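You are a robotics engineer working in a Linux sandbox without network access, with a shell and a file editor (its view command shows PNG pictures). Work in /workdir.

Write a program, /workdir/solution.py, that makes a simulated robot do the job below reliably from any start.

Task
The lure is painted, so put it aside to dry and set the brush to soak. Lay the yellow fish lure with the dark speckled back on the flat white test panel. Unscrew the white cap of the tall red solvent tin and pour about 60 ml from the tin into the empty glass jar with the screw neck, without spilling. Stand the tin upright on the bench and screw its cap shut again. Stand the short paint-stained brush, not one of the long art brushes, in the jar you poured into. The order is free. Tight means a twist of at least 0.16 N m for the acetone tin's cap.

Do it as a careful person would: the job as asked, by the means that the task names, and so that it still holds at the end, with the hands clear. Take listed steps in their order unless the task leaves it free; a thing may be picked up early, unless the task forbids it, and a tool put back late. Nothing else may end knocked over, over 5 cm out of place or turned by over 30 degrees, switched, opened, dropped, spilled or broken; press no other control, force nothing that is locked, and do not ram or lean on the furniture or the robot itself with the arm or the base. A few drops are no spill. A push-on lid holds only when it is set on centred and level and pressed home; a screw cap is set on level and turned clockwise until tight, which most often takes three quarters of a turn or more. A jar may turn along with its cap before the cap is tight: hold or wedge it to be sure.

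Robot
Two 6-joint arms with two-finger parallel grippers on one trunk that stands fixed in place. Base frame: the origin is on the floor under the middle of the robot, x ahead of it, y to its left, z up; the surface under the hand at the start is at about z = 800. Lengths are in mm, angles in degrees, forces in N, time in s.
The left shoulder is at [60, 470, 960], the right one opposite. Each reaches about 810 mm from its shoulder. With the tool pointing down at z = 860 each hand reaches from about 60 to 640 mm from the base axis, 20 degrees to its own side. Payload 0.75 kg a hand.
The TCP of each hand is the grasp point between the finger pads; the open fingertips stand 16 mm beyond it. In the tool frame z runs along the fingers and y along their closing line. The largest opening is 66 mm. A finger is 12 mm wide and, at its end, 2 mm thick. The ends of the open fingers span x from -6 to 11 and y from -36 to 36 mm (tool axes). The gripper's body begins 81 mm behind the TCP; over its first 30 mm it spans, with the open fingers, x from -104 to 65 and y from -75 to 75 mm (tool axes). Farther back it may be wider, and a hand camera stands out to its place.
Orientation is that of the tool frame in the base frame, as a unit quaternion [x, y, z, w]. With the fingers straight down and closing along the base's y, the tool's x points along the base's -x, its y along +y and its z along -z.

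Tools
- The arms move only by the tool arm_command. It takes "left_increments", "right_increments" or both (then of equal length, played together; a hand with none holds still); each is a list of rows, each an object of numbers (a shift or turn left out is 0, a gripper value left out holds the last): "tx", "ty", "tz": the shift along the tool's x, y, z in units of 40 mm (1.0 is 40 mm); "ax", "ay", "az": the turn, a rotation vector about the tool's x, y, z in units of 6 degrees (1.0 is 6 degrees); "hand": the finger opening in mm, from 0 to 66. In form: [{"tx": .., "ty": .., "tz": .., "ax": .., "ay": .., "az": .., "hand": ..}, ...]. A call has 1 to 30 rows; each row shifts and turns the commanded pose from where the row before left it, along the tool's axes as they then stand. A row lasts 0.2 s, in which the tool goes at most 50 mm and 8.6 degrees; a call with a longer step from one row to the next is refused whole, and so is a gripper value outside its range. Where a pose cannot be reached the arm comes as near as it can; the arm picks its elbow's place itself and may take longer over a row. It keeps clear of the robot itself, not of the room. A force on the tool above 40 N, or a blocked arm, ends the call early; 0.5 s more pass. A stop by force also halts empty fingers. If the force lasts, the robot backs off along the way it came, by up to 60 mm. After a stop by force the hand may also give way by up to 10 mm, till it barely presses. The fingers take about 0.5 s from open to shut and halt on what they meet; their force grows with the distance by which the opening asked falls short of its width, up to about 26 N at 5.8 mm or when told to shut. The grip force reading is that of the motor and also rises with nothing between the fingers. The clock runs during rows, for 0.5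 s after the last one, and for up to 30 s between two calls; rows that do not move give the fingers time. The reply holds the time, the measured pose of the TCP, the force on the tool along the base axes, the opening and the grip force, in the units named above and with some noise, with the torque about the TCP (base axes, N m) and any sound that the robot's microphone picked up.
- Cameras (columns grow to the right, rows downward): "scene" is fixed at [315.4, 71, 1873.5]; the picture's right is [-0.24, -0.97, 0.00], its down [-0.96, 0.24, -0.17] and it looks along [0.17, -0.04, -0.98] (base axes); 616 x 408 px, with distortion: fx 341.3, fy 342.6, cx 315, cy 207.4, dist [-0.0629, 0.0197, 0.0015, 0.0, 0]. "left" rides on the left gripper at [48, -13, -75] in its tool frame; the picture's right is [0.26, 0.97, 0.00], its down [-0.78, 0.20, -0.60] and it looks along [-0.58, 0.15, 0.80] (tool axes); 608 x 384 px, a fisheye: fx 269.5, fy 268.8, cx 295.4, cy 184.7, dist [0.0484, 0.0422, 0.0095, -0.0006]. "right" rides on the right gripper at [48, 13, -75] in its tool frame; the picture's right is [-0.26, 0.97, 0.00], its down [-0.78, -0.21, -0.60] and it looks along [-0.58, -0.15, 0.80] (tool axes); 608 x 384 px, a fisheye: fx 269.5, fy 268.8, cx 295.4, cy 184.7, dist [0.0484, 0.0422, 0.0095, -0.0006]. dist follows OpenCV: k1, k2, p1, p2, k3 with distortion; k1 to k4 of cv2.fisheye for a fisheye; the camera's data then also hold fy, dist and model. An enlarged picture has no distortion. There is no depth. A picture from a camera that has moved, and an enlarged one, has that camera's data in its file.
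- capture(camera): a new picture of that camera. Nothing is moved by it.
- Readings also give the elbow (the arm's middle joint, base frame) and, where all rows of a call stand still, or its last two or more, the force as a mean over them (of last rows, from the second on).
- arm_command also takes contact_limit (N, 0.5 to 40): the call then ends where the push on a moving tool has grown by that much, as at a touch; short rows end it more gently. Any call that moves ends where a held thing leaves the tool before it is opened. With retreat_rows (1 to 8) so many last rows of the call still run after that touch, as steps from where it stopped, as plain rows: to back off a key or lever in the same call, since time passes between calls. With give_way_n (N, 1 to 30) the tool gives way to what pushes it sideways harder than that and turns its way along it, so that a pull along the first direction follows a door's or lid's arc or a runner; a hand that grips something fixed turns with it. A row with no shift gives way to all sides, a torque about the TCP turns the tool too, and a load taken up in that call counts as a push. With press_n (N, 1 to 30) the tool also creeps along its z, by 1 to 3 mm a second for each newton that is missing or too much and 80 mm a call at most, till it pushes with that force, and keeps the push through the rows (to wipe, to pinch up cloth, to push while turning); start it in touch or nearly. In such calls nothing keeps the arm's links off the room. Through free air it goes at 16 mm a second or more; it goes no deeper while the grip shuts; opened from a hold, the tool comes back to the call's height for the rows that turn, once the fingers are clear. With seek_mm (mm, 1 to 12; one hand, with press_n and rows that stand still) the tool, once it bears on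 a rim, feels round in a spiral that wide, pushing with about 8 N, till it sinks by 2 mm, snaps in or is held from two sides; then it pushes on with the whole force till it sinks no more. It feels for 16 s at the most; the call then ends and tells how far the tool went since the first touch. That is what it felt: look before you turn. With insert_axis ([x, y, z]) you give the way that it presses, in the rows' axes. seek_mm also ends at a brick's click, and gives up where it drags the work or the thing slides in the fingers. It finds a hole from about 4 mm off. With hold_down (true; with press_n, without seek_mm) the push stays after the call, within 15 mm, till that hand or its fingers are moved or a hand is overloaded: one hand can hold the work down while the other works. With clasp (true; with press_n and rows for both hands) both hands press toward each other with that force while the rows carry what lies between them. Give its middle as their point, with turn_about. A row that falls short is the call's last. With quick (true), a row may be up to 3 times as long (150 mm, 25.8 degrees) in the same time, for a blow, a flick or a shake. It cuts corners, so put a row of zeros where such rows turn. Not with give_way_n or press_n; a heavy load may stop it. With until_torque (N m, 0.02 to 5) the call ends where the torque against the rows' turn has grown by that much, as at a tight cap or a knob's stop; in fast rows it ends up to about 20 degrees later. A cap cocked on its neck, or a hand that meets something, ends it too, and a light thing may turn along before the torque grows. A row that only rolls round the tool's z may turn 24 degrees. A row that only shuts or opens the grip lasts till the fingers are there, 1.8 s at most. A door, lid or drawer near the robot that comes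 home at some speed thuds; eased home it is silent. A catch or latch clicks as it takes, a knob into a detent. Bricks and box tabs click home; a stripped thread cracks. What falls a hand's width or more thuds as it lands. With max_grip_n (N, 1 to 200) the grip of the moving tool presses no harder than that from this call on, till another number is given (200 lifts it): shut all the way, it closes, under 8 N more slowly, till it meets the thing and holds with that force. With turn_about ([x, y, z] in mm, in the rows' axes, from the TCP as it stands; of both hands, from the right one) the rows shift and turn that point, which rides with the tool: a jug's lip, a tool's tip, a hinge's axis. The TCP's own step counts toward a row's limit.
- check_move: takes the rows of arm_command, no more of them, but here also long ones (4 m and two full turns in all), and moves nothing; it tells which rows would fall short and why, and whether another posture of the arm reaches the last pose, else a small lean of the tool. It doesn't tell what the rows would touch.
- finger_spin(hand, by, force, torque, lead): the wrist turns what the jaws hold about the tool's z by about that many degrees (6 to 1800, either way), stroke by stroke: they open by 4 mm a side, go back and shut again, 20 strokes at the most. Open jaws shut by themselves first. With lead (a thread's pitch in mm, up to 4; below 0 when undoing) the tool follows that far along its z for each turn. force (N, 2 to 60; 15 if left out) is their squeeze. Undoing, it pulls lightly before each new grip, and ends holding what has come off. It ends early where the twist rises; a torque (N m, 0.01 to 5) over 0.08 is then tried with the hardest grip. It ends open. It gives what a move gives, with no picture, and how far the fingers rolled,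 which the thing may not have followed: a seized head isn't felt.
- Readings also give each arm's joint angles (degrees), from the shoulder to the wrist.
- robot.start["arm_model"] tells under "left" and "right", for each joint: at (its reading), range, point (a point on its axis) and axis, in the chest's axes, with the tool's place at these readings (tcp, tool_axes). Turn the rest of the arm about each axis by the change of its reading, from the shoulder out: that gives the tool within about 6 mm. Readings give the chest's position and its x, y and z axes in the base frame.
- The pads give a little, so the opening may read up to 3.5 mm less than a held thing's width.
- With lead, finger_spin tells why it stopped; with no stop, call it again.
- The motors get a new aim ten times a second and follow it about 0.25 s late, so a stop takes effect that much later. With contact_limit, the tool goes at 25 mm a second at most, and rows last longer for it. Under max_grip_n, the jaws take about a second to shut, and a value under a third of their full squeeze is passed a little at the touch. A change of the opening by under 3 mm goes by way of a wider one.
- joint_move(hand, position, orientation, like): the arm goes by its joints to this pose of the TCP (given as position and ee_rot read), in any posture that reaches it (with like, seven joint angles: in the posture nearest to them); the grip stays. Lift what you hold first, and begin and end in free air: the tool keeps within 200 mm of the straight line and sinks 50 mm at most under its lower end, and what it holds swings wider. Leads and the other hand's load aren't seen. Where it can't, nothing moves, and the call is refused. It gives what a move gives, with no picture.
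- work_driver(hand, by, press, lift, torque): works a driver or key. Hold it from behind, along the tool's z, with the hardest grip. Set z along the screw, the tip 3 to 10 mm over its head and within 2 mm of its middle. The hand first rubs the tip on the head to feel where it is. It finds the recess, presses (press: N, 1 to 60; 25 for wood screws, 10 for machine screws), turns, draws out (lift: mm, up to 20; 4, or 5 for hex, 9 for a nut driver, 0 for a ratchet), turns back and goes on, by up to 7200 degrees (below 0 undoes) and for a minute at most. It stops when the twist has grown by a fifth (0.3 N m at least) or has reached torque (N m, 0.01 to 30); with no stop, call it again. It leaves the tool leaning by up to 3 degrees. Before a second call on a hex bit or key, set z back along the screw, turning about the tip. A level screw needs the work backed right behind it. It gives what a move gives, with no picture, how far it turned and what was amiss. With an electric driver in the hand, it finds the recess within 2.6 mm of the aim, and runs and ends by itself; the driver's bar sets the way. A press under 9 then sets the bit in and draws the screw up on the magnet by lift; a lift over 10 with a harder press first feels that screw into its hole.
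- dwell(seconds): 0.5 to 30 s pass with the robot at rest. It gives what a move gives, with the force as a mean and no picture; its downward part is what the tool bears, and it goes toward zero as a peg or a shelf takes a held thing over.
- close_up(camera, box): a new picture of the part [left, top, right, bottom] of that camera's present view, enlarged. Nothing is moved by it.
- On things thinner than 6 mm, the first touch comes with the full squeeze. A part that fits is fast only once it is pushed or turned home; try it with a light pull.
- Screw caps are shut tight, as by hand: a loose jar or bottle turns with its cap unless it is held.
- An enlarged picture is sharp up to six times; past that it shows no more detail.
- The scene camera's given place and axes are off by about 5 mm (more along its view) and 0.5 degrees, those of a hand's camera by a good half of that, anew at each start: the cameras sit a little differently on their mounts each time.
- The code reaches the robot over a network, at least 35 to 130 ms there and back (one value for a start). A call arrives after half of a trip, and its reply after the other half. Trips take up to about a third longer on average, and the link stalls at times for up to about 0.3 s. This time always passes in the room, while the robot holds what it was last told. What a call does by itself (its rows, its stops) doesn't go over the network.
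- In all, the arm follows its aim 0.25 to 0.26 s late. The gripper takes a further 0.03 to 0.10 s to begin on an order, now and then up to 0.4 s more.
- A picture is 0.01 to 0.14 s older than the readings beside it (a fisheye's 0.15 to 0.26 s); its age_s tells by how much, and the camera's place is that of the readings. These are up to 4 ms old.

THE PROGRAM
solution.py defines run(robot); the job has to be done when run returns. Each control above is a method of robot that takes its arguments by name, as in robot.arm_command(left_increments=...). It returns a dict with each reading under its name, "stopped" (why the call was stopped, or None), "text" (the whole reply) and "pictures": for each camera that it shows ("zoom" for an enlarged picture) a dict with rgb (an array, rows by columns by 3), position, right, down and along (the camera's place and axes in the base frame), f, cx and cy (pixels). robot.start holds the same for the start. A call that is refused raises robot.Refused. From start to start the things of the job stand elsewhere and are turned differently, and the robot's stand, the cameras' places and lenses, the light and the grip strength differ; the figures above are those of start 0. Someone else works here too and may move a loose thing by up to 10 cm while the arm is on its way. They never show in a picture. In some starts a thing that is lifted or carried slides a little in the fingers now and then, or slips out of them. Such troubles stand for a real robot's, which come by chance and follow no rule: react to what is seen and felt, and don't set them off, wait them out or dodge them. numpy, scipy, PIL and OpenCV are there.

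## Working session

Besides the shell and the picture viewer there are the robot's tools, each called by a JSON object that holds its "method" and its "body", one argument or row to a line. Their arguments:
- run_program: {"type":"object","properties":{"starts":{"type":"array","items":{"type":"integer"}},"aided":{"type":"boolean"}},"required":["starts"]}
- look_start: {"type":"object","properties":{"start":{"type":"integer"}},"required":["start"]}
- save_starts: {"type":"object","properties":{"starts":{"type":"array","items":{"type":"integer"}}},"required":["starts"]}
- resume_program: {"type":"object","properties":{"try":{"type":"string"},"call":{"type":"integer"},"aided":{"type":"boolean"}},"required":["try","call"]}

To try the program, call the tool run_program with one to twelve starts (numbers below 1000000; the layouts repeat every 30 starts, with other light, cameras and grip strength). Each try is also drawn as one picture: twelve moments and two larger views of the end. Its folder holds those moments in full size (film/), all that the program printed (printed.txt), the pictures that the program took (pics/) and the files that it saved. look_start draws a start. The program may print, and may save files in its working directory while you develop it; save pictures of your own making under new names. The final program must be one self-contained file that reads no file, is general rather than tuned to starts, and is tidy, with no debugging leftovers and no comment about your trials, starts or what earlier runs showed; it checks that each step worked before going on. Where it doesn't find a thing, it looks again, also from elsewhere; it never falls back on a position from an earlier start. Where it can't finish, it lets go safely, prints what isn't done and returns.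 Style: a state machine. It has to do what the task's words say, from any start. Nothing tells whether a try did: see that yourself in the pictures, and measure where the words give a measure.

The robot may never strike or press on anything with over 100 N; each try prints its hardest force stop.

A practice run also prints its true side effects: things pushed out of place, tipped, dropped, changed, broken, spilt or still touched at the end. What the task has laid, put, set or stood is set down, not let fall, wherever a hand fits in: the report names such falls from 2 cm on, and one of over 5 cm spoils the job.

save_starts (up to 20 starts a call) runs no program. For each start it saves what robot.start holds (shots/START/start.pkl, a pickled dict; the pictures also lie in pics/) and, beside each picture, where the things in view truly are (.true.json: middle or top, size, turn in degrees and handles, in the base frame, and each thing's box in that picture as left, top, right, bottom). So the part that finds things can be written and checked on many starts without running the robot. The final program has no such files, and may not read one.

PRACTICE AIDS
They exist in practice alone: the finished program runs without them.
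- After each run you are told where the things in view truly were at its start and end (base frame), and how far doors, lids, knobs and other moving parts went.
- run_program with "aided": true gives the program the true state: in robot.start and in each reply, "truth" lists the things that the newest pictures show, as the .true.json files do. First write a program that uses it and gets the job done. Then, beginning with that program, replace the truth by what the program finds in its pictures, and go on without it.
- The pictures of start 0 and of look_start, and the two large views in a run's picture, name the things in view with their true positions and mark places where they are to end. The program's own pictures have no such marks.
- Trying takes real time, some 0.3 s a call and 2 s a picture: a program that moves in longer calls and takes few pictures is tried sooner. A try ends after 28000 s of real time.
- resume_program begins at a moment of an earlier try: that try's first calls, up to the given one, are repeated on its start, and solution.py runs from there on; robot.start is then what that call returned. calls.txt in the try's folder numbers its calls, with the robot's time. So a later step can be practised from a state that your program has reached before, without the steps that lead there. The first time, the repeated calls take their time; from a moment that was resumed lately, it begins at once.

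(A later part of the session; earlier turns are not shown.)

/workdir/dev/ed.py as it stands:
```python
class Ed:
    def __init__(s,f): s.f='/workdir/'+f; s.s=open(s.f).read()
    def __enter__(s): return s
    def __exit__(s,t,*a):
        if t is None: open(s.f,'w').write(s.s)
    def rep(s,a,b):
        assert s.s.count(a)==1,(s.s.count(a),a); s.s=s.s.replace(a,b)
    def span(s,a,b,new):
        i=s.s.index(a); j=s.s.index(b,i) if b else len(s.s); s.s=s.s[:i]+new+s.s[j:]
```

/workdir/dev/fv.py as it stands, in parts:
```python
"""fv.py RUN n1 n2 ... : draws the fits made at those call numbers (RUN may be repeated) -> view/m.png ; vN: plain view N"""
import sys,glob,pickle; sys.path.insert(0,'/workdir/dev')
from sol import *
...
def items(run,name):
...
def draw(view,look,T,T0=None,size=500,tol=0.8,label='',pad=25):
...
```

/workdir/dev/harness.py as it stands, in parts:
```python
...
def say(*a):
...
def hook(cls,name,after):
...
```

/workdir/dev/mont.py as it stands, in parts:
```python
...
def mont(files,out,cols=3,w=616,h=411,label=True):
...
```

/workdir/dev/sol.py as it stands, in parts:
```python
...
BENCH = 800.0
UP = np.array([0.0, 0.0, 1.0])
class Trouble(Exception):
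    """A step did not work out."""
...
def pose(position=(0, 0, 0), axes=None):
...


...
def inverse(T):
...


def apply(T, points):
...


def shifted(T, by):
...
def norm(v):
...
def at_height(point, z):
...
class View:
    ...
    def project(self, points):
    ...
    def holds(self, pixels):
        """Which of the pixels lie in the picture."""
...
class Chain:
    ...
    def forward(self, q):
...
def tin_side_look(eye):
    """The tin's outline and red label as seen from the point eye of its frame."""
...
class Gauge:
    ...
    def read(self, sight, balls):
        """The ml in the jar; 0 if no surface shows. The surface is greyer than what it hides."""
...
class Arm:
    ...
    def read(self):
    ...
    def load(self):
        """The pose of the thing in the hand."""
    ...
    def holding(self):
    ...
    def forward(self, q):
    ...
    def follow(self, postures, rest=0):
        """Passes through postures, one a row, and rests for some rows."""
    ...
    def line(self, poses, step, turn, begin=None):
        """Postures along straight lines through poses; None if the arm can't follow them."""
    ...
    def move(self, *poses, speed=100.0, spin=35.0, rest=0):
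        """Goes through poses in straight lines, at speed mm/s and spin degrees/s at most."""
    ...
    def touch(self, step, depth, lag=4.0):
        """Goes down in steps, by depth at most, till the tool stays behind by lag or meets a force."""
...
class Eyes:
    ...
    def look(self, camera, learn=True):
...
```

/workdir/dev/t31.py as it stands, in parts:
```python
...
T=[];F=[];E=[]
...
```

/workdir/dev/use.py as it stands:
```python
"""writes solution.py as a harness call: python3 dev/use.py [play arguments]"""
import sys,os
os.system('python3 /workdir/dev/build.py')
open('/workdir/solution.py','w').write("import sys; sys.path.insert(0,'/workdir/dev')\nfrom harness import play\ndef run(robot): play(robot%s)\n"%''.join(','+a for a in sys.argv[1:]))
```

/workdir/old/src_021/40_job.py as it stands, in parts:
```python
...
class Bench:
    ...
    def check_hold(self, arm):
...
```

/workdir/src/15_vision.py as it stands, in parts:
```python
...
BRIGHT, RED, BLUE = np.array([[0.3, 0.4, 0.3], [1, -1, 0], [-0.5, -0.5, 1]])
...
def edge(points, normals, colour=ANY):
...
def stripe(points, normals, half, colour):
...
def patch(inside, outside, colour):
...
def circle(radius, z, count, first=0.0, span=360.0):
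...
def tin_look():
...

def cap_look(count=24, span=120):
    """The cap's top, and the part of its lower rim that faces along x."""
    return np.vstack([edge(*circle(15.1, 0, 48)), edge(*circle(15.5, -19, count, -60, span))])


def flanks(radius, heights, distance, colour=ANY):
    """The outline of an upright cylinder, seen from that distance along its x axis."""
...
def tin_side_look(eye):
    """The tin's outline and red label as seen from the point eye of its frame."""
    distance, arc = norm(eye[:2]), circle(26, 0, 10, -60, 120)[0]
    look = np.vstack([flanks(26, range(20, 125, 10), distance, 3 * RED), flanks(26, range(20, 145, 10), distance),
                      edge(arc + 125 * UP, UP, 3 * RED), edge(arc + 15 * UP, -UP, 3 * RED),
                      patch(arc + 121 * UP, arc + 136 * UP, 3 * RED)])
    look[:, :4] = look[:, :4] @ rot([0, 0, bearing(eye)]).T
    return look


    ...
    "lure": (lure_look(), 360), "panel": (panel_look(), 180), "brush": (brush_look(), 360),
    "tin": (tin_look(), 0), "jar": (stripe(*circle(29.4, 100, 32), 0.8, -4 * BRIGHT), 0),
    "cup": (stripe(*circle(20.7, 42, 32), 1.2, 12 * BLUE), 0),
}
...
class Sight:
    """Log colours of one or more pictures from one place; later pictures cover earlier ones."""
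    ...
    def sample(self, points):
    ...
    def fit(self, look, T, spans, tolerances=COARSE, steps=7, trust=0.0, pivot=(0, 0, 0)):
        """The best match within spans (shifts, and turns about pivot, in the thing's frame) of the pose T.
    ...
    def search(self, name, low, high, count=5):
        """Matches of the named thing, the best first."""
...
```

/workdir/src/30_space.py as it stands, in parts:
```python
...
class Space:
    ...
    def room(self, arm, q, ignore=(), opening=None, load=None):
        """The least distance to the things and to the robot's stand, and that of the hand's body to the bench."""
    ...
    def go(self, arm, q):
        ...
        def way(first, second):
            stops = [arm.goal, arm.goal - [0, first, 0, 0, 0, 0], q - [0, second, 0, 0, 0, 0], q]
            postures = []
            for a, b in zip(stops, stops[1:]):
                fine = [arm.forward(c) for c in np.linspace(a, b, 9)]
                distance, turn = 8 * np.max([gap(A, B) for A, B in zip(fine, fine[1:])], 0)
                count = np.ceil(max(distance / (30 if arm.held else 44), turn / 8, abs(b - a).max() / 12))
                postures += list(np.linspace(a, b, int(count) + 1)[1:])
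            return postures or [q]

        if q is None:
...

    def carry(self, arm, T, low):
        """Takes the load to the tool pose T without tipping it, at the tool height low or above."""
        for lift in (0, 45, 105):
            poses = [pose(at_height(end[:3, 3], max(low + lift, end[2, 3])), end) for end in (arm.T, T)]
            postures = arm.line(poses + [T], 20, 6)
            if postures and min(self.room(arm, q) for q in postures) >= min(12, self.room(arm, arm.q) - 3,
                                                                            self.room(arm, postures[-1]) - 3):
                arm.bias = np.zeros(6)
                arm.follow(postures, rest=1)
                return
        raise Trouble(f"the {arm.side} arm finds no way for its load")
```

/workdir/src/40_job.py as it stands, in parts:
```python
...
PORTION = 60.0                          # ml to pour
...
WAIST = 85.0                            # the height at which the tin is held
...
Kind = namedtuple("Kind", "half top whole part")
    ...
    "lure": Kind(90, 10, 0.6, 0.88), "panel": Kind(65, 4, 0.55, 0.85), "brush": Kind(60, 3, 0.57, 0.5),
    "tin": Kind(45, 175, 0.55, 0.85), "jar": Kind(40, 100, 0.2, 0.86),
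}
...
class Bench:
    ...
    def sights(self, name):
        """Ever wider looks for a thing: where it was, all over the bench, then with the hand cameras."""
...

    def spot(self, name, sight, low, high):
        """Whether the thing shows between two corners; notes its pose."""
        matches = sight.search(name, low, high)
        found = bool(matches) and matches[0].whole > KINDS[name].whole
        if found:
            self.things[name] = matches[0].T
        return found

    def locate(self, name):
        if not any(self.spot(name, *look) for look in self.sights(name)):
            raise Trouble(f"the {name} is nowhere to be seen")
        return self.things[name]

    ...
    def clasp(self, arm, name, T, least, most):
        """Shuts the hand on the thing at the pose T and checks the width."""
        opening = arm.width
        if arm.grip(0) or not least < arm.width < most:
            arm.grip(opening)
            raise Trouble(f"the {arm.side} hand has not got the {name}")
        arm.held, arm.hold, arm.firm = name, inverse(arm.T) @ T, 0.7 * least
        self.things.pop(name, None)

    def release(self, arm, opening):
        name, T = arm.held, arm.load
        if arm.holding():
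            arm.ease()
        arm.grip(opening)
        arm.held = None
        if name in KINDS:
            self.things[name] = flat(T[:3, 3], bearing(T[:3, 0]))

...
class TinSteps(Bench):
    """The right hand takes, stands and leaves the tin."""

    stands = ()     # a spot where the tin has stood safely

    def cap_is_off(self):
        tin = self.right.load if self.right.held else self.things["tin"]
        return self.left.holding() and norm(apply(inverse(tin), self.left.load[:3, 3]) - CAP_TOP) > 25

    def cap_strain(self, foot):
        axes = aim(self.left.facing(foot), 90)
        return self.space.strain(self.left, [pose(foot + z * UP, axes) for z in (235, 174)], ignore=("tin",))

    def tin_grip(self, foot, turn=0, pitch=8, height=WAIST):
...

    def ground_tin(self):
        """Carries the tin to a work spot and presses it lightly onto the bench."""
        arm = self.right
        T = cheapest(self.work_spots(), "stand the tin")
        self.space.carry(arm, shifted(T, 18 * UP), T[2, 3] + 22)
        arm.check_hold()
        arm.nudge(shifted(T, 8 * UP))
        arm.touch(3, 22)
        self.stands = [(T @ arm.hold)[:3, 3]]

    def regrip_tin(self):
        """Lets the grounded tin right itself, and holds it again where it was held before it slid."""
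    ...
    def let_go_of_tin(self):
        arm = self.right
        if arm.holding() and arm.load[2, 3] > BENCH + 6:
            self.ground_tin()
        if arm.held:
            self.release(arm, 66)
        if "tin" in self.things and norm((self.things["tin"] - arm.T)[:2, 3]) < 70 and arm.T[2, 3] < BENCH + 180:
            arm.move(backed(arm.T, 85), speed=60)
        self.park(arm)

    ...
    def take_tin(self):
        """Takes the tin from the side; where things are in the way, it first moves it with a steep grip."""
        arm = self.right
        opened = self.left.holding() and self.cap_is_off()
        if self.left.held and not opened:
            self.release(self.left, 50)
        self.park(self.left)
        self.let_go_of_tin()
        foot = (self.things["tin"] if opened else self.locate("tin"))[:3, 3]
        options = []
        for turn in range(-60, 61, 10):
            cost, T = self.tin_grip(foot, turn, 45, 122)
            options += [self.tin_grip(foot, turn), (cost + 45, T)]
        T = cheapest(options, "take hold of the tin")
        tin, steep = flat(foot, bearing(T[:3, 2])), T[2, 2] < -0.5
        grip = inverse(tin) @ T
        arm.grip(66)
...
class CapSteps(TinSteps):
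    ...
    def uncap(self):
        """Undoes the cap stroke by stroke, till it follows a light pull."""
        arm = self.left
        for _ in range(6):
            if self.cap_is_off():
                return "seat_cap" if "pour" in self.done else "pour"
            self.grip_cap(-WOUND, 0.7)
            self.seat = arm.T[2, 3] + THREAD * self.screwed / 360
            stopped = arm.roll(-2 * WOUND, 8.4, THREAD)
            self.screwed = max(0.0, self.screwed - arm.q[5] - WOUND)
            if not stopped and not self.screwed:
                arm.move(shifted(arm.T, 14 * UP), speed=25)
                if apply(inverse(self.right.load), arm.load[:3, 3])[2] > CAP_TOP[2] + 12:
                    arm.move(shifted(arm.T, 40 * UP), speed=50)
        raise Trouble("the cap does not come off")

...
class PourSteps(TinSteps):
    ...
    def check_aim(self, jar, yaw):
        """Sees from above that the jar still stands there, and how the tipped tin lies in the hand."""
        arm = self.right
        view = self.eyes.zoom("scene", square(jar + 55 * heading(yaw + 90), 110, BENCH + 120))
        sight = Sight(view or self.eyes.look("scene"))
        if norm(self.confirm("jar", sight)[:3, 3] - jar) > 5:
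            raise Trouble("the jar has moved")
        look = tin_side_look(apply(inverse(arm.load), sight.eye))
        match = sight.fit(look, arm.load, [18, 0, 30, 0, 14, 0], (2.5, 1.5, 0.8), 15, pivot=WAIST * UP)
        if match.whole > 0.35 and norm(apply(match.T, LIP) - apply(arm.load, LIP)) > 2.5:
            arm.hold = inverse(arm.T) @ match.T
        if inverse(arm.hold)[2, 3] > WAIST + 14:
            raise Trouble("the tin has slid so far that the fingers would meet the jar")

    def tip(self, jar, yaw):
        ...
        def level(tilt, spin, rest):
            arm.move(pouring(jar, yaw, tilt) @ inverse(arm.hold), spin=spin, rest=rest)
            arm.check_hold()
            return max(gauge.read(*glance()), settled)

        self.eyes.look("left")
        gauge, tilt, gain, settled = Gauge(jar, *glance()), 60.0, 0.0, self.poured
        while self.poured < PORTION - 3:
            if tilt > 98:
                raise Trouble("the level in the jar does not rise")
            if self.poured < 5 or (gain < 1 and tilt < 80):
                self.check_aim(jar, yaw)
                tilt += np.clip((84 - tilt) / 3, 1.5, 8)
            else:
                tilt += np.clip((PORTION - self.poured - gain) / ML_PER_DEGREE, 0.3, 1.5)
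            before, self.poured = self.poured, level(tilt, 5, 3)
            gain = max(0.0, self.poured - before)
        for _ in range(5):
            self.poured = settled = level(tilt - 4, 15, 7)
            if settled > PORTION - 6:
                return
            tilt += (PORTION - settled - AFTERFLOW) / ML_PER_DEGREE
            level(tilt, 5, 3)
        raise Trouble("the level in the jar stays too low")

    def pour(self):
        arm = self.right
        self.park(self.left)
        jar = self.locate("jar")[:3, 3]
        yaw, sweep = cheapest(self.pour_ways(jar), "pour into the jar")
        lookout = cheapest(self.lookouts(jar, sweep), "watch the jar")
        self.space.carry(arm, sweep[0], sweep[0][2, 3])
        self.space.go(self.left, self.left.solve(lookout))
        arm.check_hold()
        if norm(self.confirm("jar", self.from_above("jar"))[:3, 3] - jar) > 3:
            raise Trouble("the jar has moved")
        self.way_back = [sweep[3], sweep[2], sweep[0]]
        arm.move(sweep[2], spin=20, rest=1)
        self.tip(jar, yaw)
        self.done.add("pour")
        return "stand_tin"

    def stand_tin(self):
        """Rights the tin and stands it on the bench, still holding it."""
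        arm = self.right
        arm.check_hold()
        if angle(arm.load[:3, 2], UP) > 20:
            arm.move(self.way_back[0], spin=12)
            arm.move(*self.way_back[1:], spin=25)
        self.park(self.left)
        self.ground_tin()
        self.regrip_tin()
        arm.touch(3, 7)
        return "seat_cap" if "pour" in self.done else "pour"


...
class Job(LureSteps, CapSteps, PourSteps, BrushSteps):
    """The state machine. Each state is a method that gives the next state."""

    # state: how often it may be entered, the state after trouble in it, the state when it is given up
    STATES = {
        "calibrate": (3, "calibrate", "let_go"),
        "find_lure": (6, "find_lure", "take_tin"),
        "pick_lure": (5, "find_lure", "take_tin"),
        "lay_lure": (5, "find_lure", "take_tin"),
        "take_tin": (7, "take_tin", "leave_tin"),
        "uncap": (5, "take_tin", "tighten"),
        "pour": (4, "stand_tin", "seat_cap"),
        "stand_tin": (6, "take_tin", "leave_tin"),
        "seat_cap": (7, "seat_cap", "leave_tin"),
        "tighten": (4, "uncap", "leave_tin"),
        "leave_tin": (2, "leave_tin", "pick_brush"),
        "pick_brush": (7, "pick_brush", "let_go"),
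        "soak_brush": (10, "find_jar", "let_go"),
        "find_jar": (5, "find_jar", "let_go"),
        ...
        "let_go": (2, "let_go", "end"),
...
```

View /workdir/view/m.png

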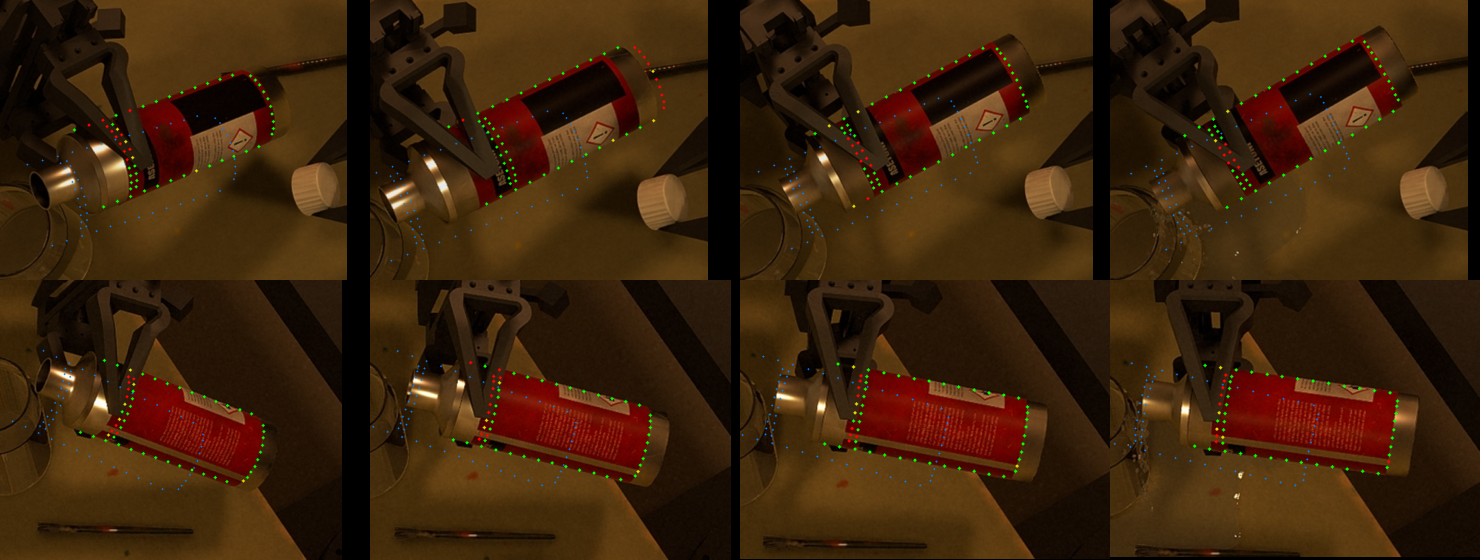

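```bash
cd /workdir/dev && cat > /tmp/e1.py <<'E'
import sys; sys.path.insert(0,'/workdir/dev')
from ed import Ed
with Ed('src/15_vision.py') as e:
    e.rep('''def cap_look(count=24''','''def open_tin_look():
    return np.vstack([edge(*circle(11.5, 172, 24), -3 * BRIGHT), stripe(*circle(12, 172, 16), 0.6, 4 * BRIGHT),
                      edge(*circle(26, 146, 16))])


def cap_look(count=24''')
    e.rep('''patch(arc + 121 * UP, arc + 136 * UP, 3 * RED)])''','''patch(arc + 121 * UP, arc + 136 * UP, 3 * RED), patch(arc + 18 * UP, arc + 8 * UP, 3 * RED),
                      flanks(12, (160, 164, 168), distance)])''')
    e.rep('''    "tin": (tin_look(), 0), "jar": (stripe(*circle(29.4, 100, 32), 0.8, -4 * BRIGHT), 0),
''','''    "tin": (tin_look(), 0), "open tin": (open_tin_look(), 0),
    "jar": (stripe(*circle(29.4, 100, 32), 0.8, -4 * BRIGHT), 0),
''')
with Ed('src/30_space.py') as e:
    e.rep('''    def carry(self, arm, T, low):
        """Takes the load to the tool pose T without tipping it, at the tool height low or above."""''','''    def level_way(self, arm, T, low):
        """Postures that take the load to the tool pose T without tipping it, at the tool height low or above."""''')
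    e.rep('''                arm.bias = np.zeros(6)
                arm.follow(postures, rest=1)
                return
        raise Trouble(f"the {arm.side} arm finds no way for its load")''','''                return postures
        raise Trouble(f"the {arm.side} arm finds no way for its load")''')
with Ed('src/40_job.py') as e:
    e.rep('"tin": Kind(45, 175, 0.55, 0.85)','"tin": Kind(45, 175, 0.5, 0.85)')
    e.rep('''    def spot(self, name, sight, low, high):
        """Whether the thing shows between two corners; notes its pose."""
        matches = sight.search(name, low, high)''','''    def spot(self, name, sight, low, high, guise=None):
        """Whether the thing shows between two corners; notes its pose."""
        matches = sight.search(guise or name, low, high)''')
    e.rep('''    def locate(self, name):
        if not any(self.spot(name, *look) for look in self.sights(name)):''','''    def locate(self, name, guise=None):
        if not any(self.spot(name, *look, guise) for look in self.sights(name)):''')
    e.rep('name, inverse(arm.T) @ T, 0.7 * least','name, inverse(arm.T) @ T, 0.9 * least')
    e.rep('''        name, T = arm.held, arm.load
        if arm.holding():''','''        name, T = arm.held, arm.load
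        if name:''')
    e.rep('''    def ground_tin(self):''','''    def label_top(self):
        """Up to what height the right camera sees red, on the tin as it should lie in the hand."""
        heights = np.arange(55.0, 150.0)
        points = apply(self.right.load, circle(26, 0, 16, 120, 120)[0] + heights[:, None, None] * UP)
        colours, seen = Sight(self.eyes.look("right", learn=False)).sample(points)
        red = np.percentile(colours @ RED * seen, 75, axis=1)
        return heights[red >= 0.6 * red.max()].max(initial=0)

    def carry_tin(self, T, low):
        """Carries the upright tin in short stages, and stops as soon as it has slid in the fingers."""
        arm = self.right
        postures, top = self.space.level_way(arm, T, low), self.label_top()
        arm.bias = np.zeros(6)
        heights = [arm.forward(q)[2, 3] for q in postures]
        descent = int(np.flatnonzero(heights > max(heights) - 6)[-1]) + 1
        for stage in np.split(postures, range(descent % 4 or 4, min(descent + 1, len(postures)), 4)):
            arm.follow(stage, rest=1)
            arm.check_hold()
            slid = top - self.label_top()
            if slid > 12:
                arm.hold = arm.hold @ pose(-slid * UP)
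                raise Trouble("the tin has slid in the fingers")

    def ground_tin(self):''')
    e.rep('''        self.space.carry(arm, shifted(T, 18 * UP), T[2, 3] + 22)
        arm.check_hold()
''','''        self.carry_tin(shifted(T, 18 * UP), T[2, 3] + 22)
''')
    e.rep('''            self.ground_tin()
        if arm.held:
            self.release(arm, 66)''','''            self.ground_tin()
        elif arm.held and not arm.holding() and arm.width > 10:     # it hangs by its neck
            arm.touch(3, arm.T[2, 3] - BENCH - 140)
        if arm.held:
            self.release(arm, 66)''')
    e.rep('''foot = (self.things["tin"] if opened else self.locate("tin"))[:3, 3]''','''foot = self.locate("tin", "open tin" if opened else None)[:3, 3]''')
    e.rep('''        match = sight.fit(look, arm.load, [18, 0, 30, 0, 14, 0], (2.5, 1.5, 0.8), 15, pivot=WAIST * UP)
        if match.whole > 0.35 and norm(''','''        match = sight.fit(look, arm.load @ pose(-26 * UP), [24, 0, 42, 0, 18, 0], (3, 1.8, 1.2, 0.8), 17,
                          pivot=WAIST * UP)
        if match.whole < 0.3:
            raise Trouble("the tin does not show beside the jar")
        if norm(''')
    e.rep('''            if self.poured < 5 or (gain < 1 and tilt < 80):
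                self.check_aim(jar, yaw)
''','''            if self.poured < 5 or gain < 1:
                self.check_aim(jar, yaw)
            if self.poured < 5 or (gain < 1 and tilt < 80):
''')
    e.rep('''                return
            tilt += (PORTION - settled''','''                return
            self.check_aim(jar, yaw)
            tilt += (PORTION - settled''')
    e.rep("self.space.carry(arm, sweep[0], sweep[0][2, 3])","self.carry_tin(sweep[0], sweep[0][2, 3])")
E
python3 /tmp/e1.py && python3 build.py && sed -i 's/^for d in sorted(glob.glob(.\/workdir\/runs\/03\[2356\]_\*\/views.pkl.)):/&/' t31.py && python3 t31.py; cat > t32.py <<'E'
from fv import *
V=[v for v in items('039_start107','views.pkl') if v['camera']=='right']; h0=V[0]['arms']['right']['hold']
np.set_printoptions(precision=1,suppress=True,linewidth=200)
for v in V:
    a=v['arms']['right']; heights=np.arange(55.,150.)
    points=apply(a['T']@h0,circle(26,0,16,120,120)[0]+heights[:,None,None]*UP)
    colours,seen=Sight(v['view']).sample(points); red=np.percentile(colours@RED*seen,75,axis=1)
    print(inverse(a['hold'])[2,3].round(),heights[red>=0.6*red.max()].max(),red[::4])
E
python3 t32.py
```

```text
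037_start100 144 0.47 [-23.86   0.   -39.68   0.     4.73  -0.  ] old 0.05 [-14.8    0.    23.21  -0.    -1.89   0.  ] 0.28s
037_start100 150 0.55 [-23.42  -0.   -42.17   0.     5.59  -0.  ] old 0.07 [-13.32  -0.    18.25   0.    -4.29  -0.  ] 0.18s
037_start100 160 0.55 [-22.11  -0.   -41.98  -0.     5.21   0.  ] old 0.06 [-16.65   0.    19.89   0.     5.51   0.  ] 0.18s
037_start100 172 0.57 [-23.27  -0.   -40.69  -0.     6.04  -0.  ] old 0.11 [-15.32   0.    21.44   0.     4.     0.  ] 0.17s
037_start107 134 0.63 [-28.38   0.   -45.51  -0.     5.76   0.  ] old 0.03 [-25.56   0.   -18.65   0.     5.71   0.  ] 0.17s
037_start107 141 0.71 [-25.41   0.   -50.25  -0.     5.97  -0.  ] old 0.06 [-19.53   0.    16.31  -0.     8.09  -0.  ] 0.17s
037_start107 150 0.68 [-24.34  -0.   -49.46   0.     5.76  -0.  ] old 0.03 [-20.72   0.   -23.95   0.     4.6   -0.  ] 0.17s
037_start107 166 0.70 [-23.14   0.   -47.47   0.     5.22   0.  ] old 0.03 [-21.86   0.   -18.29   0.     5.22   0.  ] 0.22s
[0.49 0.56 0.6  0.61 0.62 0.64 0.64 0.64 0.66 0.66 0.66 0.66] [1.01 1.01 1.17 1.47 1.48 1.92 2.02 2.54] [0.08 0.09 0.09 0.09 0.09 0.1  0.1  0.1  0.1  0.12 0.12 0.12]
83.0 124.0 [0.5 0.5 0.5 0.5 0.5 0.5 0.5 1.8 1.8 1.7 1.6 1.7 1.6 1.  1.  1.2 1.5 1.4 0.4 0.4 0.4 0.4 0.4 0.4]
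94.0 112.0 [0.5 0.5 0.5 0.5 2.  1.9 1.8 1.7 1.8 2.  1.1 1.  1.3 1.5 1.4 0.4 0.4 0.4 0.4 0.4 0.4 0.4 0.4 0.4]
110.0 97.0 [1.4 1.9 1.9 1.8 2.  1.9 1.3 1.2 1.3 1.8 1.7 0.5 0.4 0.4 0.4 0.4 0.4 0.4 0.4 0.4 0.4 0.4 0.4 0.4]
124.0 84.0 [1.8 1.8 1.9 1.2 1.1 1.5 1.8 1.8 0.4 0.4 0.4 0.4 0.4 0.4 0.4 0.4 0.4 0.4 0.4 0.4 0.4 0.4 0.4 0.4]
138.0 72.0 [1.4 1.3 1.4 1.6 1.4 0.5 0.5 0.5 0.4 0.4 0.4 0.4 0.4 0.4 0.4 0.4 0.4 0.4 0.4 0.4 0.4 0.4 0.4 0.4]
```

```bash
cd /workdir/dev && cat > /tmp/e2.py <<'E'
import sys; sys.path.insert(0,'/workdir/dev')
from ed import Ed
s=open('/workdir/src/30_space.py').read()
i=s.index('    def level_way(')
s=s[:i]+'''    def level_way(self, arm, T):
        """The corners of a way that takes the load to the tool pose T without tipping it."""
        for lift in (0, 45, 105):
            corners = [pose(at_height(end[:3, 3], max(T[2, 3] + lift, end[2, 3])), end) for end in (arm.T, T)]
            corners += [T] if lift else []
            rooms = [self.room(arm, q) for q in arm.line(corners, 20, 6) or ()]
            if rooms and min(rooms) >= min(12, self.room(arm, arm.q) - 3, rooms[-1] - 3):
                return corners
        raise Trouble(f"the {arm.side} arm finds no way for its load")
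'''
open('/workdir/src/30_space.py','w').write(s)
with Ed('src/40_job.py') as e:
    e.span('    def carry_tin(self, T, low):','    def ground_tin(self):','''    def carry_tin(self, T):
        """Carries the upright tin in short stages, and stops as soon as it has slid in the fingers."""
        arm, top = self.right, self.label_top()
        arm.bias = np.zeros(6)
        for corner in self.space.level_way(arm, T):
            postures = arm.line([corner], 20, 6)
            for stage in np.array_split(postures, (len(postures) + 3) // 4):
                arm.follow(stage, rest=1)
                arm.check_hold()
                slid = top - self.label_top()
                if slid > 12:
                    arm.hold = arm.hold @ pose(-slid * UP)
                    raise Trouble("the tin has slid in the fingers")

''')
    e.rep("self.carry_tin(shifted(T, 18 * UP), T[2, 3] + 22)","self.carry_tin(shifted(T, 20 * UP))")
    e.rep("self.carry_tin(sweep[0], sweep[0][2, 3])","self.carry_tin(sweep[0])")
    e.rep("red >= 0.6 * red.max()","red >= red.max() / 2")
    e.rep('''            arm.move(self.way_back[0], spin=12)
            arm.move(*self.way_back[1:], spin=25)
''','''            dry, leaning, upright = self.way_back
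            arm.move(dry, spin=12)
            arm.move(leaning, shifted(upright, (inverse(arm.hold)[2, 3] - WAIST) * UP), spin=25)
''')
E
python3 /tmp/e2.py && cat ed.py && grep -n -A14 "def ground_tin" ../src/40_job.py | head -40; cat >> harness.py <<'E'
def labelled(self,r,*a,**k): say('    LABEL',r)
hook(Job,'label_top',labelled)
E
cd .. && python3 dev/use.py "snapshot='038_start107/s101_pour'" "until='seat_cap'"
```

```text
class Ed:
    def __init__(s,f): s.f='/workdir/'+f; s.s=open(s.f).read()
    def __enter__(s): return s
    def __exit__(s,t,*a):
        if t is None: open(s.f,'w').write(s.s)
    def rep(s,a,b):
        assert s.s.count(a)==1,(s.s.count(a),a); s.s=s.s.replace(a,b)
    def span(s,a,b,new):
        i=s.s.index(a); j=s.s.index(b,i) if b else len(s.s); s.s=s.s[:i]+new+s.s[j:]
321:    def ground_tin(self):
322-        """Carries the tin to a work spot and presses it lightly onto the bench."""
323-        arm = self.right
324-        T = cheapest(self.work_spots(), "stand the tin")
325-        self.carry_tin(shifted(T, 20 * UP))
326-        arm.nudge(shifted(T, 8 * UP))
327-        arm.touch(3, 22)
328-        self.stands = [(T @ arm.hold)[:3, 3]]
329-
330-    def regrip_tin(self):
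331-        """Lets the grounded tin right itself, and holds it again where it was held before it slid."""
332-        arm = self.right
333-        self.release(arm, 60)
334-        if abs(arm.T[2, 3] - BENCH - WAIST) > 7:
335-            arm.move(pose(at_height(arm.T[:3, 3], BENCH + WAIST), arm.T), speed=40)
```

{"method": "resume_program", "body": {
  "try": "038_start107",
  "call": 101,
  "aided": true
}}

```text
start 107: the program ran to its end; ended at 340 s after 141 calls; force stops 0; side effects: acetone is still touched; acetone/cap is still touched; picture: runs/040_start107/film.png
truly, at the start (base frame, mm): yellow zander lure middle [511.0, 289.0, 810.0], turned -95.0 degrees; white test panel middle [676.0, 282.0, 802.0], turned -21.0 degrees; acetone tin middle [373.0, 134.0, 886.0], turned -12.0 degrees; waste paint jar middle [431.0, -133.0, 850.0], turned -85.0 degrees; painting bench top top [745.0, 300.0, 800.0], turned -90.0 degrees; stained paint brush middle [391.0, -34.0, 803.0], turned -33.0 degrees; acetone tin's cap middle [373.0, 134.0, 965.0], turned -12.0 degrees; rinsing tub's lid middle [673.0, 501.0, 887.0], turned -90.0 degrees; china pot of red paint middle [590.0, -40.0, 815.0], turned -90.0 degrees; plastic mixing cup middle [585.0, 65.0, 821.0], turned -90.0 degrees; rinsing tub middle [673.0, 501.0, 843.0], turned -90.0 degrees; plastic mixing cup middle [630.0, 120.0, 821.0], turned -90.0 degrees
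truly, at the end (base frame, mm): yellow zander lure middle [683.0, 279.0, 814.0], turned -19.0 degrees; white test panel middle [676.0, 282.0, 802.0], turned -21.0 degrees; acetone tin middle [379.0, 148.0, 886.0], turned -10.0 degrees; waste paint jar middle [431.0, -133.0, 850.0], turned -85.0 degrees; painting bench top top [745.0, 300.0, 800.0], turned -90.0 degrees; stained paint brush middle [391.0, -34.0, 803.0], turned -33.0 degrees; acetone tin's cap middle [231.0, 563.0, 1101.0], turned 91.0 degrees; plastic mixing cup middle [585.0, 65.0, 821.0], turned -90.0 degrees; plastic mixing cup middle [630.0, 120.0, 821.0], turned -90.0 degrees; china pot of red paint middle [590.0, -40.0, 815.0], turned -90.0 degrees; plastic mixing cup middle [650.0, 40.0, 821.0], turned -90.0 degrees; clean stirring stick middle [675.0, -80.0, 801.0], turned -94.0 degrees; clean stirring stick middle [691.0, -82.0, 801.0], turned -91.0 degrees; clean stirring stick middle [707.0, -84.0, 801.0], turned -88.0 degrees; clean stirring stick middle [723.0, -86.0, 801.0], turned -85.0 degrees
pour: the tin has slid in the fingers
pour: the tin has slid in the fingers
stand_tin: the tin has slid in the fingers
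```

```bash
cd /workdir && grep -v "fit pour/tip/check_aim/confirm\|touch/move\|level/move" runs/040_start107/out.txt | cut -c1-170 | sed 's/ cap\[.*//' | head -130
```

```text
0  lure[683,279,814,-19,2] panel[676,282,802,-21,0] tin[373,136,886,-11,0] jar[431,-133,850,-85,0] brush[391,-34,803,-33,0]
STATE pour call 101 t 176.1 cpu 0
  102 182 go/travel l p[ 228.7  559.6 1111.3] e2.0 q[-28 -30 108   0 102 166] w29.6 F13/7 M0.02/0.05
    search jar ['0.96', '0.00', '0.00', '0.00'] [ 427.6 -131.7] 0 err [-3.4  1.3]
  104 capture 
  104 look pour/carry_tin/label_top right marks 0
    LABEL 124.0
  105 184 pour/carry_tin r p[369.7 139.9 933.2] e7.7 q[ 63  43  85   0 -32   2] w47.4 F14/-10 M-0.01/-0.07 tin[373,137,887,-10,3]e[7,3,-49]
  106 look pour/carry_tin/label_top right marks 0
    LABEL 76.0
TROUBLE pour the tin has slid in the fingers
STATE stand_tin call 106 t 183.9 cpu 1
  107 look stand_tin/ground_tin/carry_tin/label_top right marks 0
    LABEL 124.0
  108 186 ground_tin/carry_tin r p[370.1 139.2 956.1] e4.7 q[ 63  40  85   0 -29   2] w47.6 F22/-11 M-0.01/-0.06 tin[374,137,910,-10,3]e[7,3,0] 
  109 look stand_tin/ground_tin/carry_tin/label_top right marks 0
    LABEL 125.0
  110 187 ground_tin/carry_tin r p[373.1 140.3 957.7] e6.4 q[ 63  40  84   0 -28   2] w47.6 F12/-4 M0.01/0.00 tin[376,137,912,-10,2]e[6,2,0] 
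  111 look stand_tin/ground_tin/carry_tin/label_top right marks 0
    LABEL 125.0
  112 189 ground_tin/nudge r p[375.9 141.6 942.5] e3.7 q[ 63  42  83   1 -29   1] w47.6 F17/4 M0.02/0.09 tin[379,139,896,-11,2]e[7,3,-1] 
  118 194 release/ease r p[376.4 142.6 933.1] e0.3 q[ 63  44  83   1 -31   1] w47.6 F7/-4 M-0.01/0.00 tin[380,140,887,-11,2]e[7,2,-1] 
  119 195 regrip_tin/release/grip r p[376.5 142.8 933.9] e1.1 q[ 63  44  83   1 -31   1] w59.6 F6/-3 M0.03/-0.01 tin[380,143,886,-11,0]e[7,5,-2] 
  120 197 regrip_tin/move r p[376.6 142.7 885. ] e0.1 q[ 63  50  82   1 -36   1] w59.6 F17/7 M0.00/0.05 
  121 198 regrip_tin/clasp/grip r p[376.4 143.  885.2] e0.3 q[ 63  50  82   1 -36   1] w49.8 F16/7 M0.03/0.05 tin[381,142,886,-11,1] 
STATE pour call 123 t 200.1 cpu 1
    search jar ['0.94', '0.00', '0.00', '0.00'] [ 427.6 -131.4] 0 err [-3.4  1.6]
  125 look pour/carry_tin/label_top right marks 0
    LABEL 119.0
  126 202 pour/carry_tin r p[376.  142.9 932.4] e4.9 q[ 63  44  83   1 -32   1] w49.9 F24/-11 M0.02/0.05 tin[383,146,895,-8,1]e[10,7,-38] 
  127 look pour/carry_tin/label_top right marks 0
    LABEL 83.0
TROUBLE pour the tin has slid in the fingers
STATE stand_tin call 127 t 202.4 cpu 2
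  128 look stand_tin/ground_tin/carry_tin/label_top right marks 0
    LABEL 119.0
  129 205 ground_tin/carry_tin r p[375.8 142.2 951.6] e10.5 q[ 63  42  83   1 -31   1] w49.8 F21/-8 M0.00/-0.04 tin[384,148,886,-13,1]e[10,9,-30] 
  130 capture  tin[383,148,886,-13,1]e[9,9,-30]
  130 look stand_tin/ground_tin/carry_tin/label_top right marks 0
    LABEL 95.0
TROUBLE stand_tin the tin has slid in the fingers
STATE take_tin call 130 t 204.8 cpu 2
  131 capture 
  131 look let_go_of_tin/ground_tin/carry_tin/label_top right marks 0
    LABEL 120.0
  132 207 ground_tin/carry_tin r p[375.2 141.3 968.9] e3.9 q[ 63  40  84   1 -29   1] w49.9 F17/-11 M-0.02/-0.07 tin[383,147,903,-13,0]e[10,9,-7] 
  133 capture  tin[383,147,904,-13,0]e[10,9,-6]
  133 look let_go_of_tin/ground_tin/carry_tin/label_top right marks 0
    LABEL 120.0
  134 209 ground_tin/carry_tin r p[371.4 140.7 970.3] e5.2 q[ 63  39  84  -1 -28   3] w49.9 F22/-10 M0.01/-0.02 tin[378,146,905,-12,1]e[9,9,-6] 
  135 look let_go_of_tin/ground_tin/carry_tin/label_top right marks 0
    LABEL 120.0
  136 210 ground_tin/nudge r p[372.1 139.5 952.6] e0.6 q[ 63  41  84   0 -29   3] w49.9 F6/5 M-0.03/0.09 tin[378,145,887,-12,2]e[9,9,-6] 
  139 213 release/ease r p[371.9 140.5 952.3] e0.6 q[ 63  41  84   0 -30   2] w49.9 F9/-4 M-0.01/0.04 tin[378,146,887,-12,2]e[9,9,-6] 
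  140 214 let_go_of_tin/release/grip r p[372.1 140.7 953.2] e1.4 q[ 63  41  84   0 -30   2] w65.9 F6/-3 M0.02/0.05 tin[376,145,886,-12,0]e[7,8,-8] 
  141 216 let_go_of_tin/move r p[332.7  64.9 951.4] e1.9 q[ 63  29 108   0 -42   2] w65.9 F18/-9 M-0.03/0.07 
  142 218 go/travel r p[477.1 -88.2 976. ] e6.9 q[ 42  16 109   2  -9   0] w65.9 F10/-9 M-0.01/0.00 
  143 220 park/go/travel/jump r p[ 516.5 -207.5  998.8] e126.3 q[ 30   7 109  -1  10   3] w65.9 F11/-8 M-0.02/0.05 
  144 223 go/travel r p[ 229.1 -558.  1109.8] e2.2 q[-27 -31 109   0 101   3] w65.9 F12/6 M-0.01/0.04 
    search open tin ['0.89', '0.00', '0.00', '0.00'] [372.6 146.2] 0 err 
  146 225 take_tin/grip r p[ 228.8 -558.  1109.6] e2.3 q[-27 -31 109   0 101   3] w65.9 F11/5 M0.00/-0.01
  147 229 go/travel r p[ 535.3 -223.3 1014.3] e2.9 q[ 27   7 106   0  11   2] w65.9 F12/1 M0.03/0.00 
  148 230 take_tin/go/travel/jump r p[ 504.6 -105.5 1002. ] e122.5 q[ 39  15 106  -1  -8   3] w65.9 F5/5 M0.01/-0.06 
  149 232 go/travel r p[331.8  73.4 884.1] e3.5 q[ 63  39 106   0 -48   1] w65.9 F8/7 M-0.01/0.09 
  150 look take_tin/tin_ahead right marks 0
    fit take_tin/tin_ahead 0.57 1.00 [369.8 143.7 800. ] d [-3.5  1.4  0.   0.   0.   0. ]
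  151 234 take_tin/move r p[344.7  99.3 881.8] e3.4 q[ 63  43  98   0 -43   1] w65.9 F16/7 M0.02/0.03 
  152 look take_tin/tin_ahead right marks 0
    fit take_tin/tin_ahead 0.60 1.00 [370.2 145.1 800. ] d [1.4 0.2 0.  0.  0.  0. ]
  153 236 settle/nudge r p[347.4 102.3 883.5] e1.5 q[ 63  43  97   1 -42   1] w65.9 F16/6 M0.01/0.11 
  154 238 take_tin/move r p[372.9 151.2 884.1] e0.8 q[ 63  50  80   1 -33   1] w65.9 F20/5 M0.03/0.09 
  155 239 take_tin/clasp/grip r p[373.6 151.7 883.7] e1.5 q[ 63  50  80   1 -33   1] w47.1 F16/5 M0.00/0.08 
STATE uncap call 157 t 241.1 cpu 4
STATE pour call 157 t 241.1 cpu 4
    search jar ['0.95', '0.00', '0.00', '0.00'] [ 427.6 -131.7] 0 err [-3.4  1.3]
  159 look pour/carry_tin/label_top right marks 0
    LABEL 124.0
  160 244 pour/carry_tin r p[373.4 151.5 930. ] e3.6 q[ 63  45  81   0 -29   1] w47.1 F21/-12 M-0.03/-0.01 tin[375,145,932,-12,1]e[5,0,0] 
  161 look pour/carry_tin/label_top right marks 0
    LABEL 125.0
  162 245 pour/carry_tin r p[373.1 154.  963.9] e5.4 q[ 63  42  80   0 -25   2] w47.1 F12/-12 M0.01/-0.03 tin[375,148,966,-11,1]e[6,0,0] 
  163 look pour/carry_tin/label_top right marks 0
    LABEL 124.0
  164 247 pour/carry_tin r p[367.5  76.2 962.2] e3.7 q[ 62  31 101   8 -35  -4] w47.1 F21/-10 M0.00/0.13 tin[369,70,964,-17,1]e[6,0,0] 
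  165 look pour/carry_tin/label_top right marks 0
    LABEL 124.0
  166 249 pour/carry_tin r p[362.9  -3.5 962.2] e4.0 q[ 59  21 118  11 -43  -5] w47.1 F19/-9 M-0.01/0.00 tin[363,-9,965,-22,0]e[5,0,1]
  167 look pour/carry_tin/label_top right marks 0
    LABEL 124.0
  168 250 pour/carry_tin r p[360.3 -60.7 959.3] e2.6 q[ 57  16 129  13 -48  -6] w47.1 F18/-10 M0.03/-0.04 tin[360,-66,962,-27,0]e[5,0,0] 
  169 look pour/carry_tin/label_top right marks 0
    LABEL 124.0
  170 252 pour/carry_tin r p[359.3 -61.2 913.6] e1.8 q[ 57  24 130  11 -56  -3] w47.1 F8/7 M0.03/-0.08 tin[360,-66,916,-27,0]e[6,0,0] 
  171 look pour/carry_tin/label_top right marks 0
    LABEL 124.0
  172 259 go/travel l p[ 478.9  269.  1012.5] e223.5 q[  7  18  87  48  78 -17] w29.6 F19/-2 M-0.28/-0.02 tin[359,-66,916,-26,0]e[5,0,1]
  173 263 go/travel l p[484.8  74.4 904.1] e1.9 q[  25   44   76   74   66 -113] w29.6 F21/4 M-0.15/0.01 tin[359,-66,915,-26,0]e[5,0,0]
    fit pour/confirm/shows 0.92 1.00 [ 427.8 -131.3  800. ] d [0.2 0.4 0.  0.  0.  0. ]
  175 268 pour/move r p[372.  -72.8 926.7] e0.4 q[ 49  24 130  -8 -61  66] w47.1 F7/6 M-0.21/-0.12 tin[374,-80,928,-13,60]e[5,0,0]
  176 look pour/tip left marks 0
    fit pour/tip/__init__ 0.48 0.97 [ 428.  -131.8  801.2] d [ 0.  -0.4  1.2  0.   0.   0. ]
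    fit pour/tip/check_aim 0.78 1.00 [314.9 -28.9 885.6] d [ 2.7 -0.  26.8 -0.  -0.4 -0. ]
    GAUGE [0.0, 0] tilt 68.0
    fit pour/tip/check_aim 0.77 1.00 [307.8 -22.4 885.5] d [ 3.1  0.  26.7 -0.  -0.5 -0. ]
    GAUGE [0.0, 0] tilt 73.3
    fit pour/tip/check_aim 0.76 1.00 [304.8 -18.  900.4] d [ 3.4 -0.  26.8  0.  -0.5 -0. ]
    GAUGE [0.0, 0] tilt 76.8
    fit pour/tip/check_aim 0.75 1.00 [301.6 -18.1 907.6] d [ 0.9 -0.  26.8 -0.  -0.4  0. ]
    GAUGE [0.0, 0] tilt 79.4
    fit pour/tip/check_aim 0.77 1.00 [299.8 -17.2 913.5] d [ 1.1  0.  27.3 -0.  -0.2  0. ]
    GAUGE [0.0, 0] tilt 80.7
    fit pour/tip/check_aim 0.73 1.00 [298.7 -18.1 918.1] d [-0.9  0.  27.3  0.   0.5 -0. ]
    GAUGE [0.0, 0] tilt 82.3
    fit pour/tip/check_aim 0.73 1.00 [299.7 -17.  920.8] d [ 0.7  0.  27.5  0.  -0.1  0. ]
    GAUGE [0.0, 0] tilt 83.7
    fit pour/tip/check_aim 0.74 1.00 [299.3 -16.3 923.4] d [ 1.2  0.  27.1  0.  -0.4  0. ]
    GAUGE [0.0, 0] tilt 85.1
    fit pour/tip/check_aim 0.75 1.00 [299.9 -16.7 927.6] d [ 1.2 -0.  27.3  0.  -0.4  0. ]
    GAUGE [19.0, 0] tilt 86.7
    GAUGE [36.3, 0] tilt 88.6
    GAUGE [46.2, 0] tilt 88.8
    GAUGE [61.0, 0] tilt 89.1
    GAUGE [53.6, 0] tilt 85.0
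    fit pour/tip/check_aim 0.76 1.00 [303.2 -18.5 921.8] d [ 1.5  0.  27.3 -0.  -0.6 -0. ]
    GAUGE [61.7, 0] tilt 89.2
  217 close_up 
    GAUGE [57.1, 0] tilt 85.2
STATE stand_tin call 217 t 307.2 cpu 10
  218 310 stand_tin/move r p[369.7 -69.8 918. ] e1.1 q[ 50  26 130  -7 -64  75] w46.5 F10/3 M-0.03/-0.01 tin[371,-79,918,3,70]e[5,-2,-1] 
  219 314 stand_tin/move r p[358.1 -59.8 913.2] e1.1 q[ 58  24 130  11 -57  -3] w46.5 F12/7 M0.01/0.11 tin[357,-67,916,-23,1]e[4,-2,0] 
```

```bash
cd /workdir/dev && cat > /tmp/e3.py <<'E'
import sys; sys.path.insert(0,'/workdir/dev')
from ed import Ed
with Ed('src/40_job.py') as e:
    e.rep('''    stands = ()     # a spot where the tin has stood safely
''','''    stands = ()     # a spot where the tin has stood safely
    to_pour = True  # whether the pouring still lies ahead
''')
    e.rep('''                return "seat_cap" if "pour" in self.done else "pour"
            self.grip_cap''','''                return "pour" if self.to_pour else "seat_cap"
            self.grip_cap''')
    e.rep('''        self.ground_tin()
        self.regrip_tin()
        arm.touch(3, 7)
        return "seat_cap" if "pour" in self.done else "pour"
''','''        self.ground_tin()
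        if self.to_pour:
            return "take_tin"
        self.regrip_tin()
        arm.touch(3, 7)
        return "seat_cap"
''')
    e.rep('''            if tilt > 98:
''','''            if tilt > 98:
                self.to_pour = False
''')
    e.rep('"""Rights the tin and stands it on the bench, still holding it."""','"""Rights the tin and stands it on the bench; for another try at pouring, it is taken afresh."""')
    e.rep('"take_tin": (7,','"take_tin": (12,')
    e.rep('"uncap": (5,','"uncap": (10,')
    e.rep('"pour": (4,','"pour": (6,')
    e.rep('"stand_tin": (6,','"stand_tin": (7,')
E
python3 /tmp/e3.py; cd ..; python3 dev/use.py "snapshot='038_start107/s106_stand_tin'" "until='pour'"; cd dev; cat > t33.py <<'E'
from lev2 import *
np.set_printoptions(precision=2,suppress=True,linewidth=200)
f='/workdir/runs/ahead.pkl'
if not os.path.exists(f): pickle.dump([(d.split('/')[-2],x) for d in sorted(glob.glob('/workdir/runs/03[23568]_*/fits.pkl')+glob.glob('/workdir/runs/040_*/fits.pkl')) for x in items(d.split('/')[-2],'fits.pkl') if 'tin_ahead' in x['who']],open(f,'wb'))
R=[]
for run,x in pickle.load(open(f,'rb')):
    view,tin=x['view'],x['T']; look=tin_side_look(apply(inverse(tin),view.eye)); look=look[view.holds(view.project(apply(tin,look[:,2])))]
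    m=Sight(view).fit(look,tin,[12,15,0,0,0,0],steps=13); R.append((m.whole,x['m'].whole,gap(m.T,x['m'].T)[0],run,draw(view,look,m.T,label=run,pad=60)))
R.sort(key=lambda r:r[0]); print(np.array([r[:3] for r in R[:12]]).T, max(r[2] for r in R))
mont([r[4] for r in R[:8]],'/workdir/view/m.png',4,330,380)
E
python3 t33.py
```

```text
[[0.52 0.54 0.55 0.55 0.56 0.56 0.57 0.57 0.57 0.57 0.57 0.57]
 [0.58 0.57 0.56 0.59 0.57 0.62 0.62 0.57 0.6  0.59 0.6  0.57]
 [0.16 0.05 0.13 0.18 0.09 0.16 0.43 0.   0.   0.21 0.02 0.41]] 16.503250252909453
```

{"method": "resume_program", "body": {
  "try": "038_start107",
  "call": 106,
  "aided": true
}}

```text
start 107: the program ran to its end; ended at 252 s after 40 calls; force stops 0; side effects: acetone is still touched; acetone/cap is still touched; picture: runs/041_start107/film.png
truly, at the start (base frame, mm): yellow zander lure middle [511.0, 289.0, 810.0], turned -95.0 degrees; white test panel middle [676.0, 282.0, 802.0], turned -21.0 degrees; acetone tin middle [373.0, 134.0, 886.0], turned -12.0 degrees; waste paint jar middle [431.0, -133.0, 850.0], turned -85.0 degrees; painting bench top top [745.0, 300.0, 800.0], turned -90.0 degrees; stained paint brush middle [391.0, -34.0, 803.0], turned -33.0 degrees; acetone tin's cap middle [373.0, 134.0, 965.0], turned -12.0 degrees; rinsing tub's lid middle [673.0, 501.0, 887.0], turned -90.0 degrees; china pot of red paint middle [590.0, -40.0, 815.0], turned -90.0 degrees; plastic mixing cup middle [585.0, 65.0, 821.0], turned -90.0 degrees; rinsing tub middle [673.0, 501.0, 843.0], turned -90.0 degrees; plastic mixing cup middle [630.0, 120.0, 821.0], turned -90.0 degrees
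truly, at the end (base frame, mm): yellow zander lure middle [683.0, 279.0, 814.0], turned -19.0 degrees; white test panel middle [676.0, 282.0, 802.0], turned -21.0 degrees; acetone tin middle [352.0, 204.0, 886.0], turned 3.0 degrees; waste paint jar middle [431.0, -133.0, 850.0], turned -85.0 degrees; painting bench top top [745.0, 300.0, 800.0], turned -90.0 degrees; stained paint brush middle [387.0, -60.0, 803.0], turned 7.0 degrees; acetone tin's cap middle [230.0, 561.0, 1102.0], turned 98.0 degrees; plastic mixing cup middle [585.0, 65.0, 821.0], turned -90.0 degrees; plastic mixing cup middle [630.0, 120.0, 821.0], turned -90.0 degrees; plastic mixing cup middle [650.0, 40.0, 821.0], turned -90.0 degrees; china pot of red paint middle [590.0, -40.0, 815.0], turned -90.0 degrees; rinsing tub's lid middle [673.0, 501.0, 887.0], turned -90.0 degrees; rinsing tub middle [673.0, 501.0, 843.0], turned -90.0 degrees; clean stirring stick middle [675.0, -80.0, 801.0], turned -94.0 degrees
stand_tin: the right hand has lost its load
```

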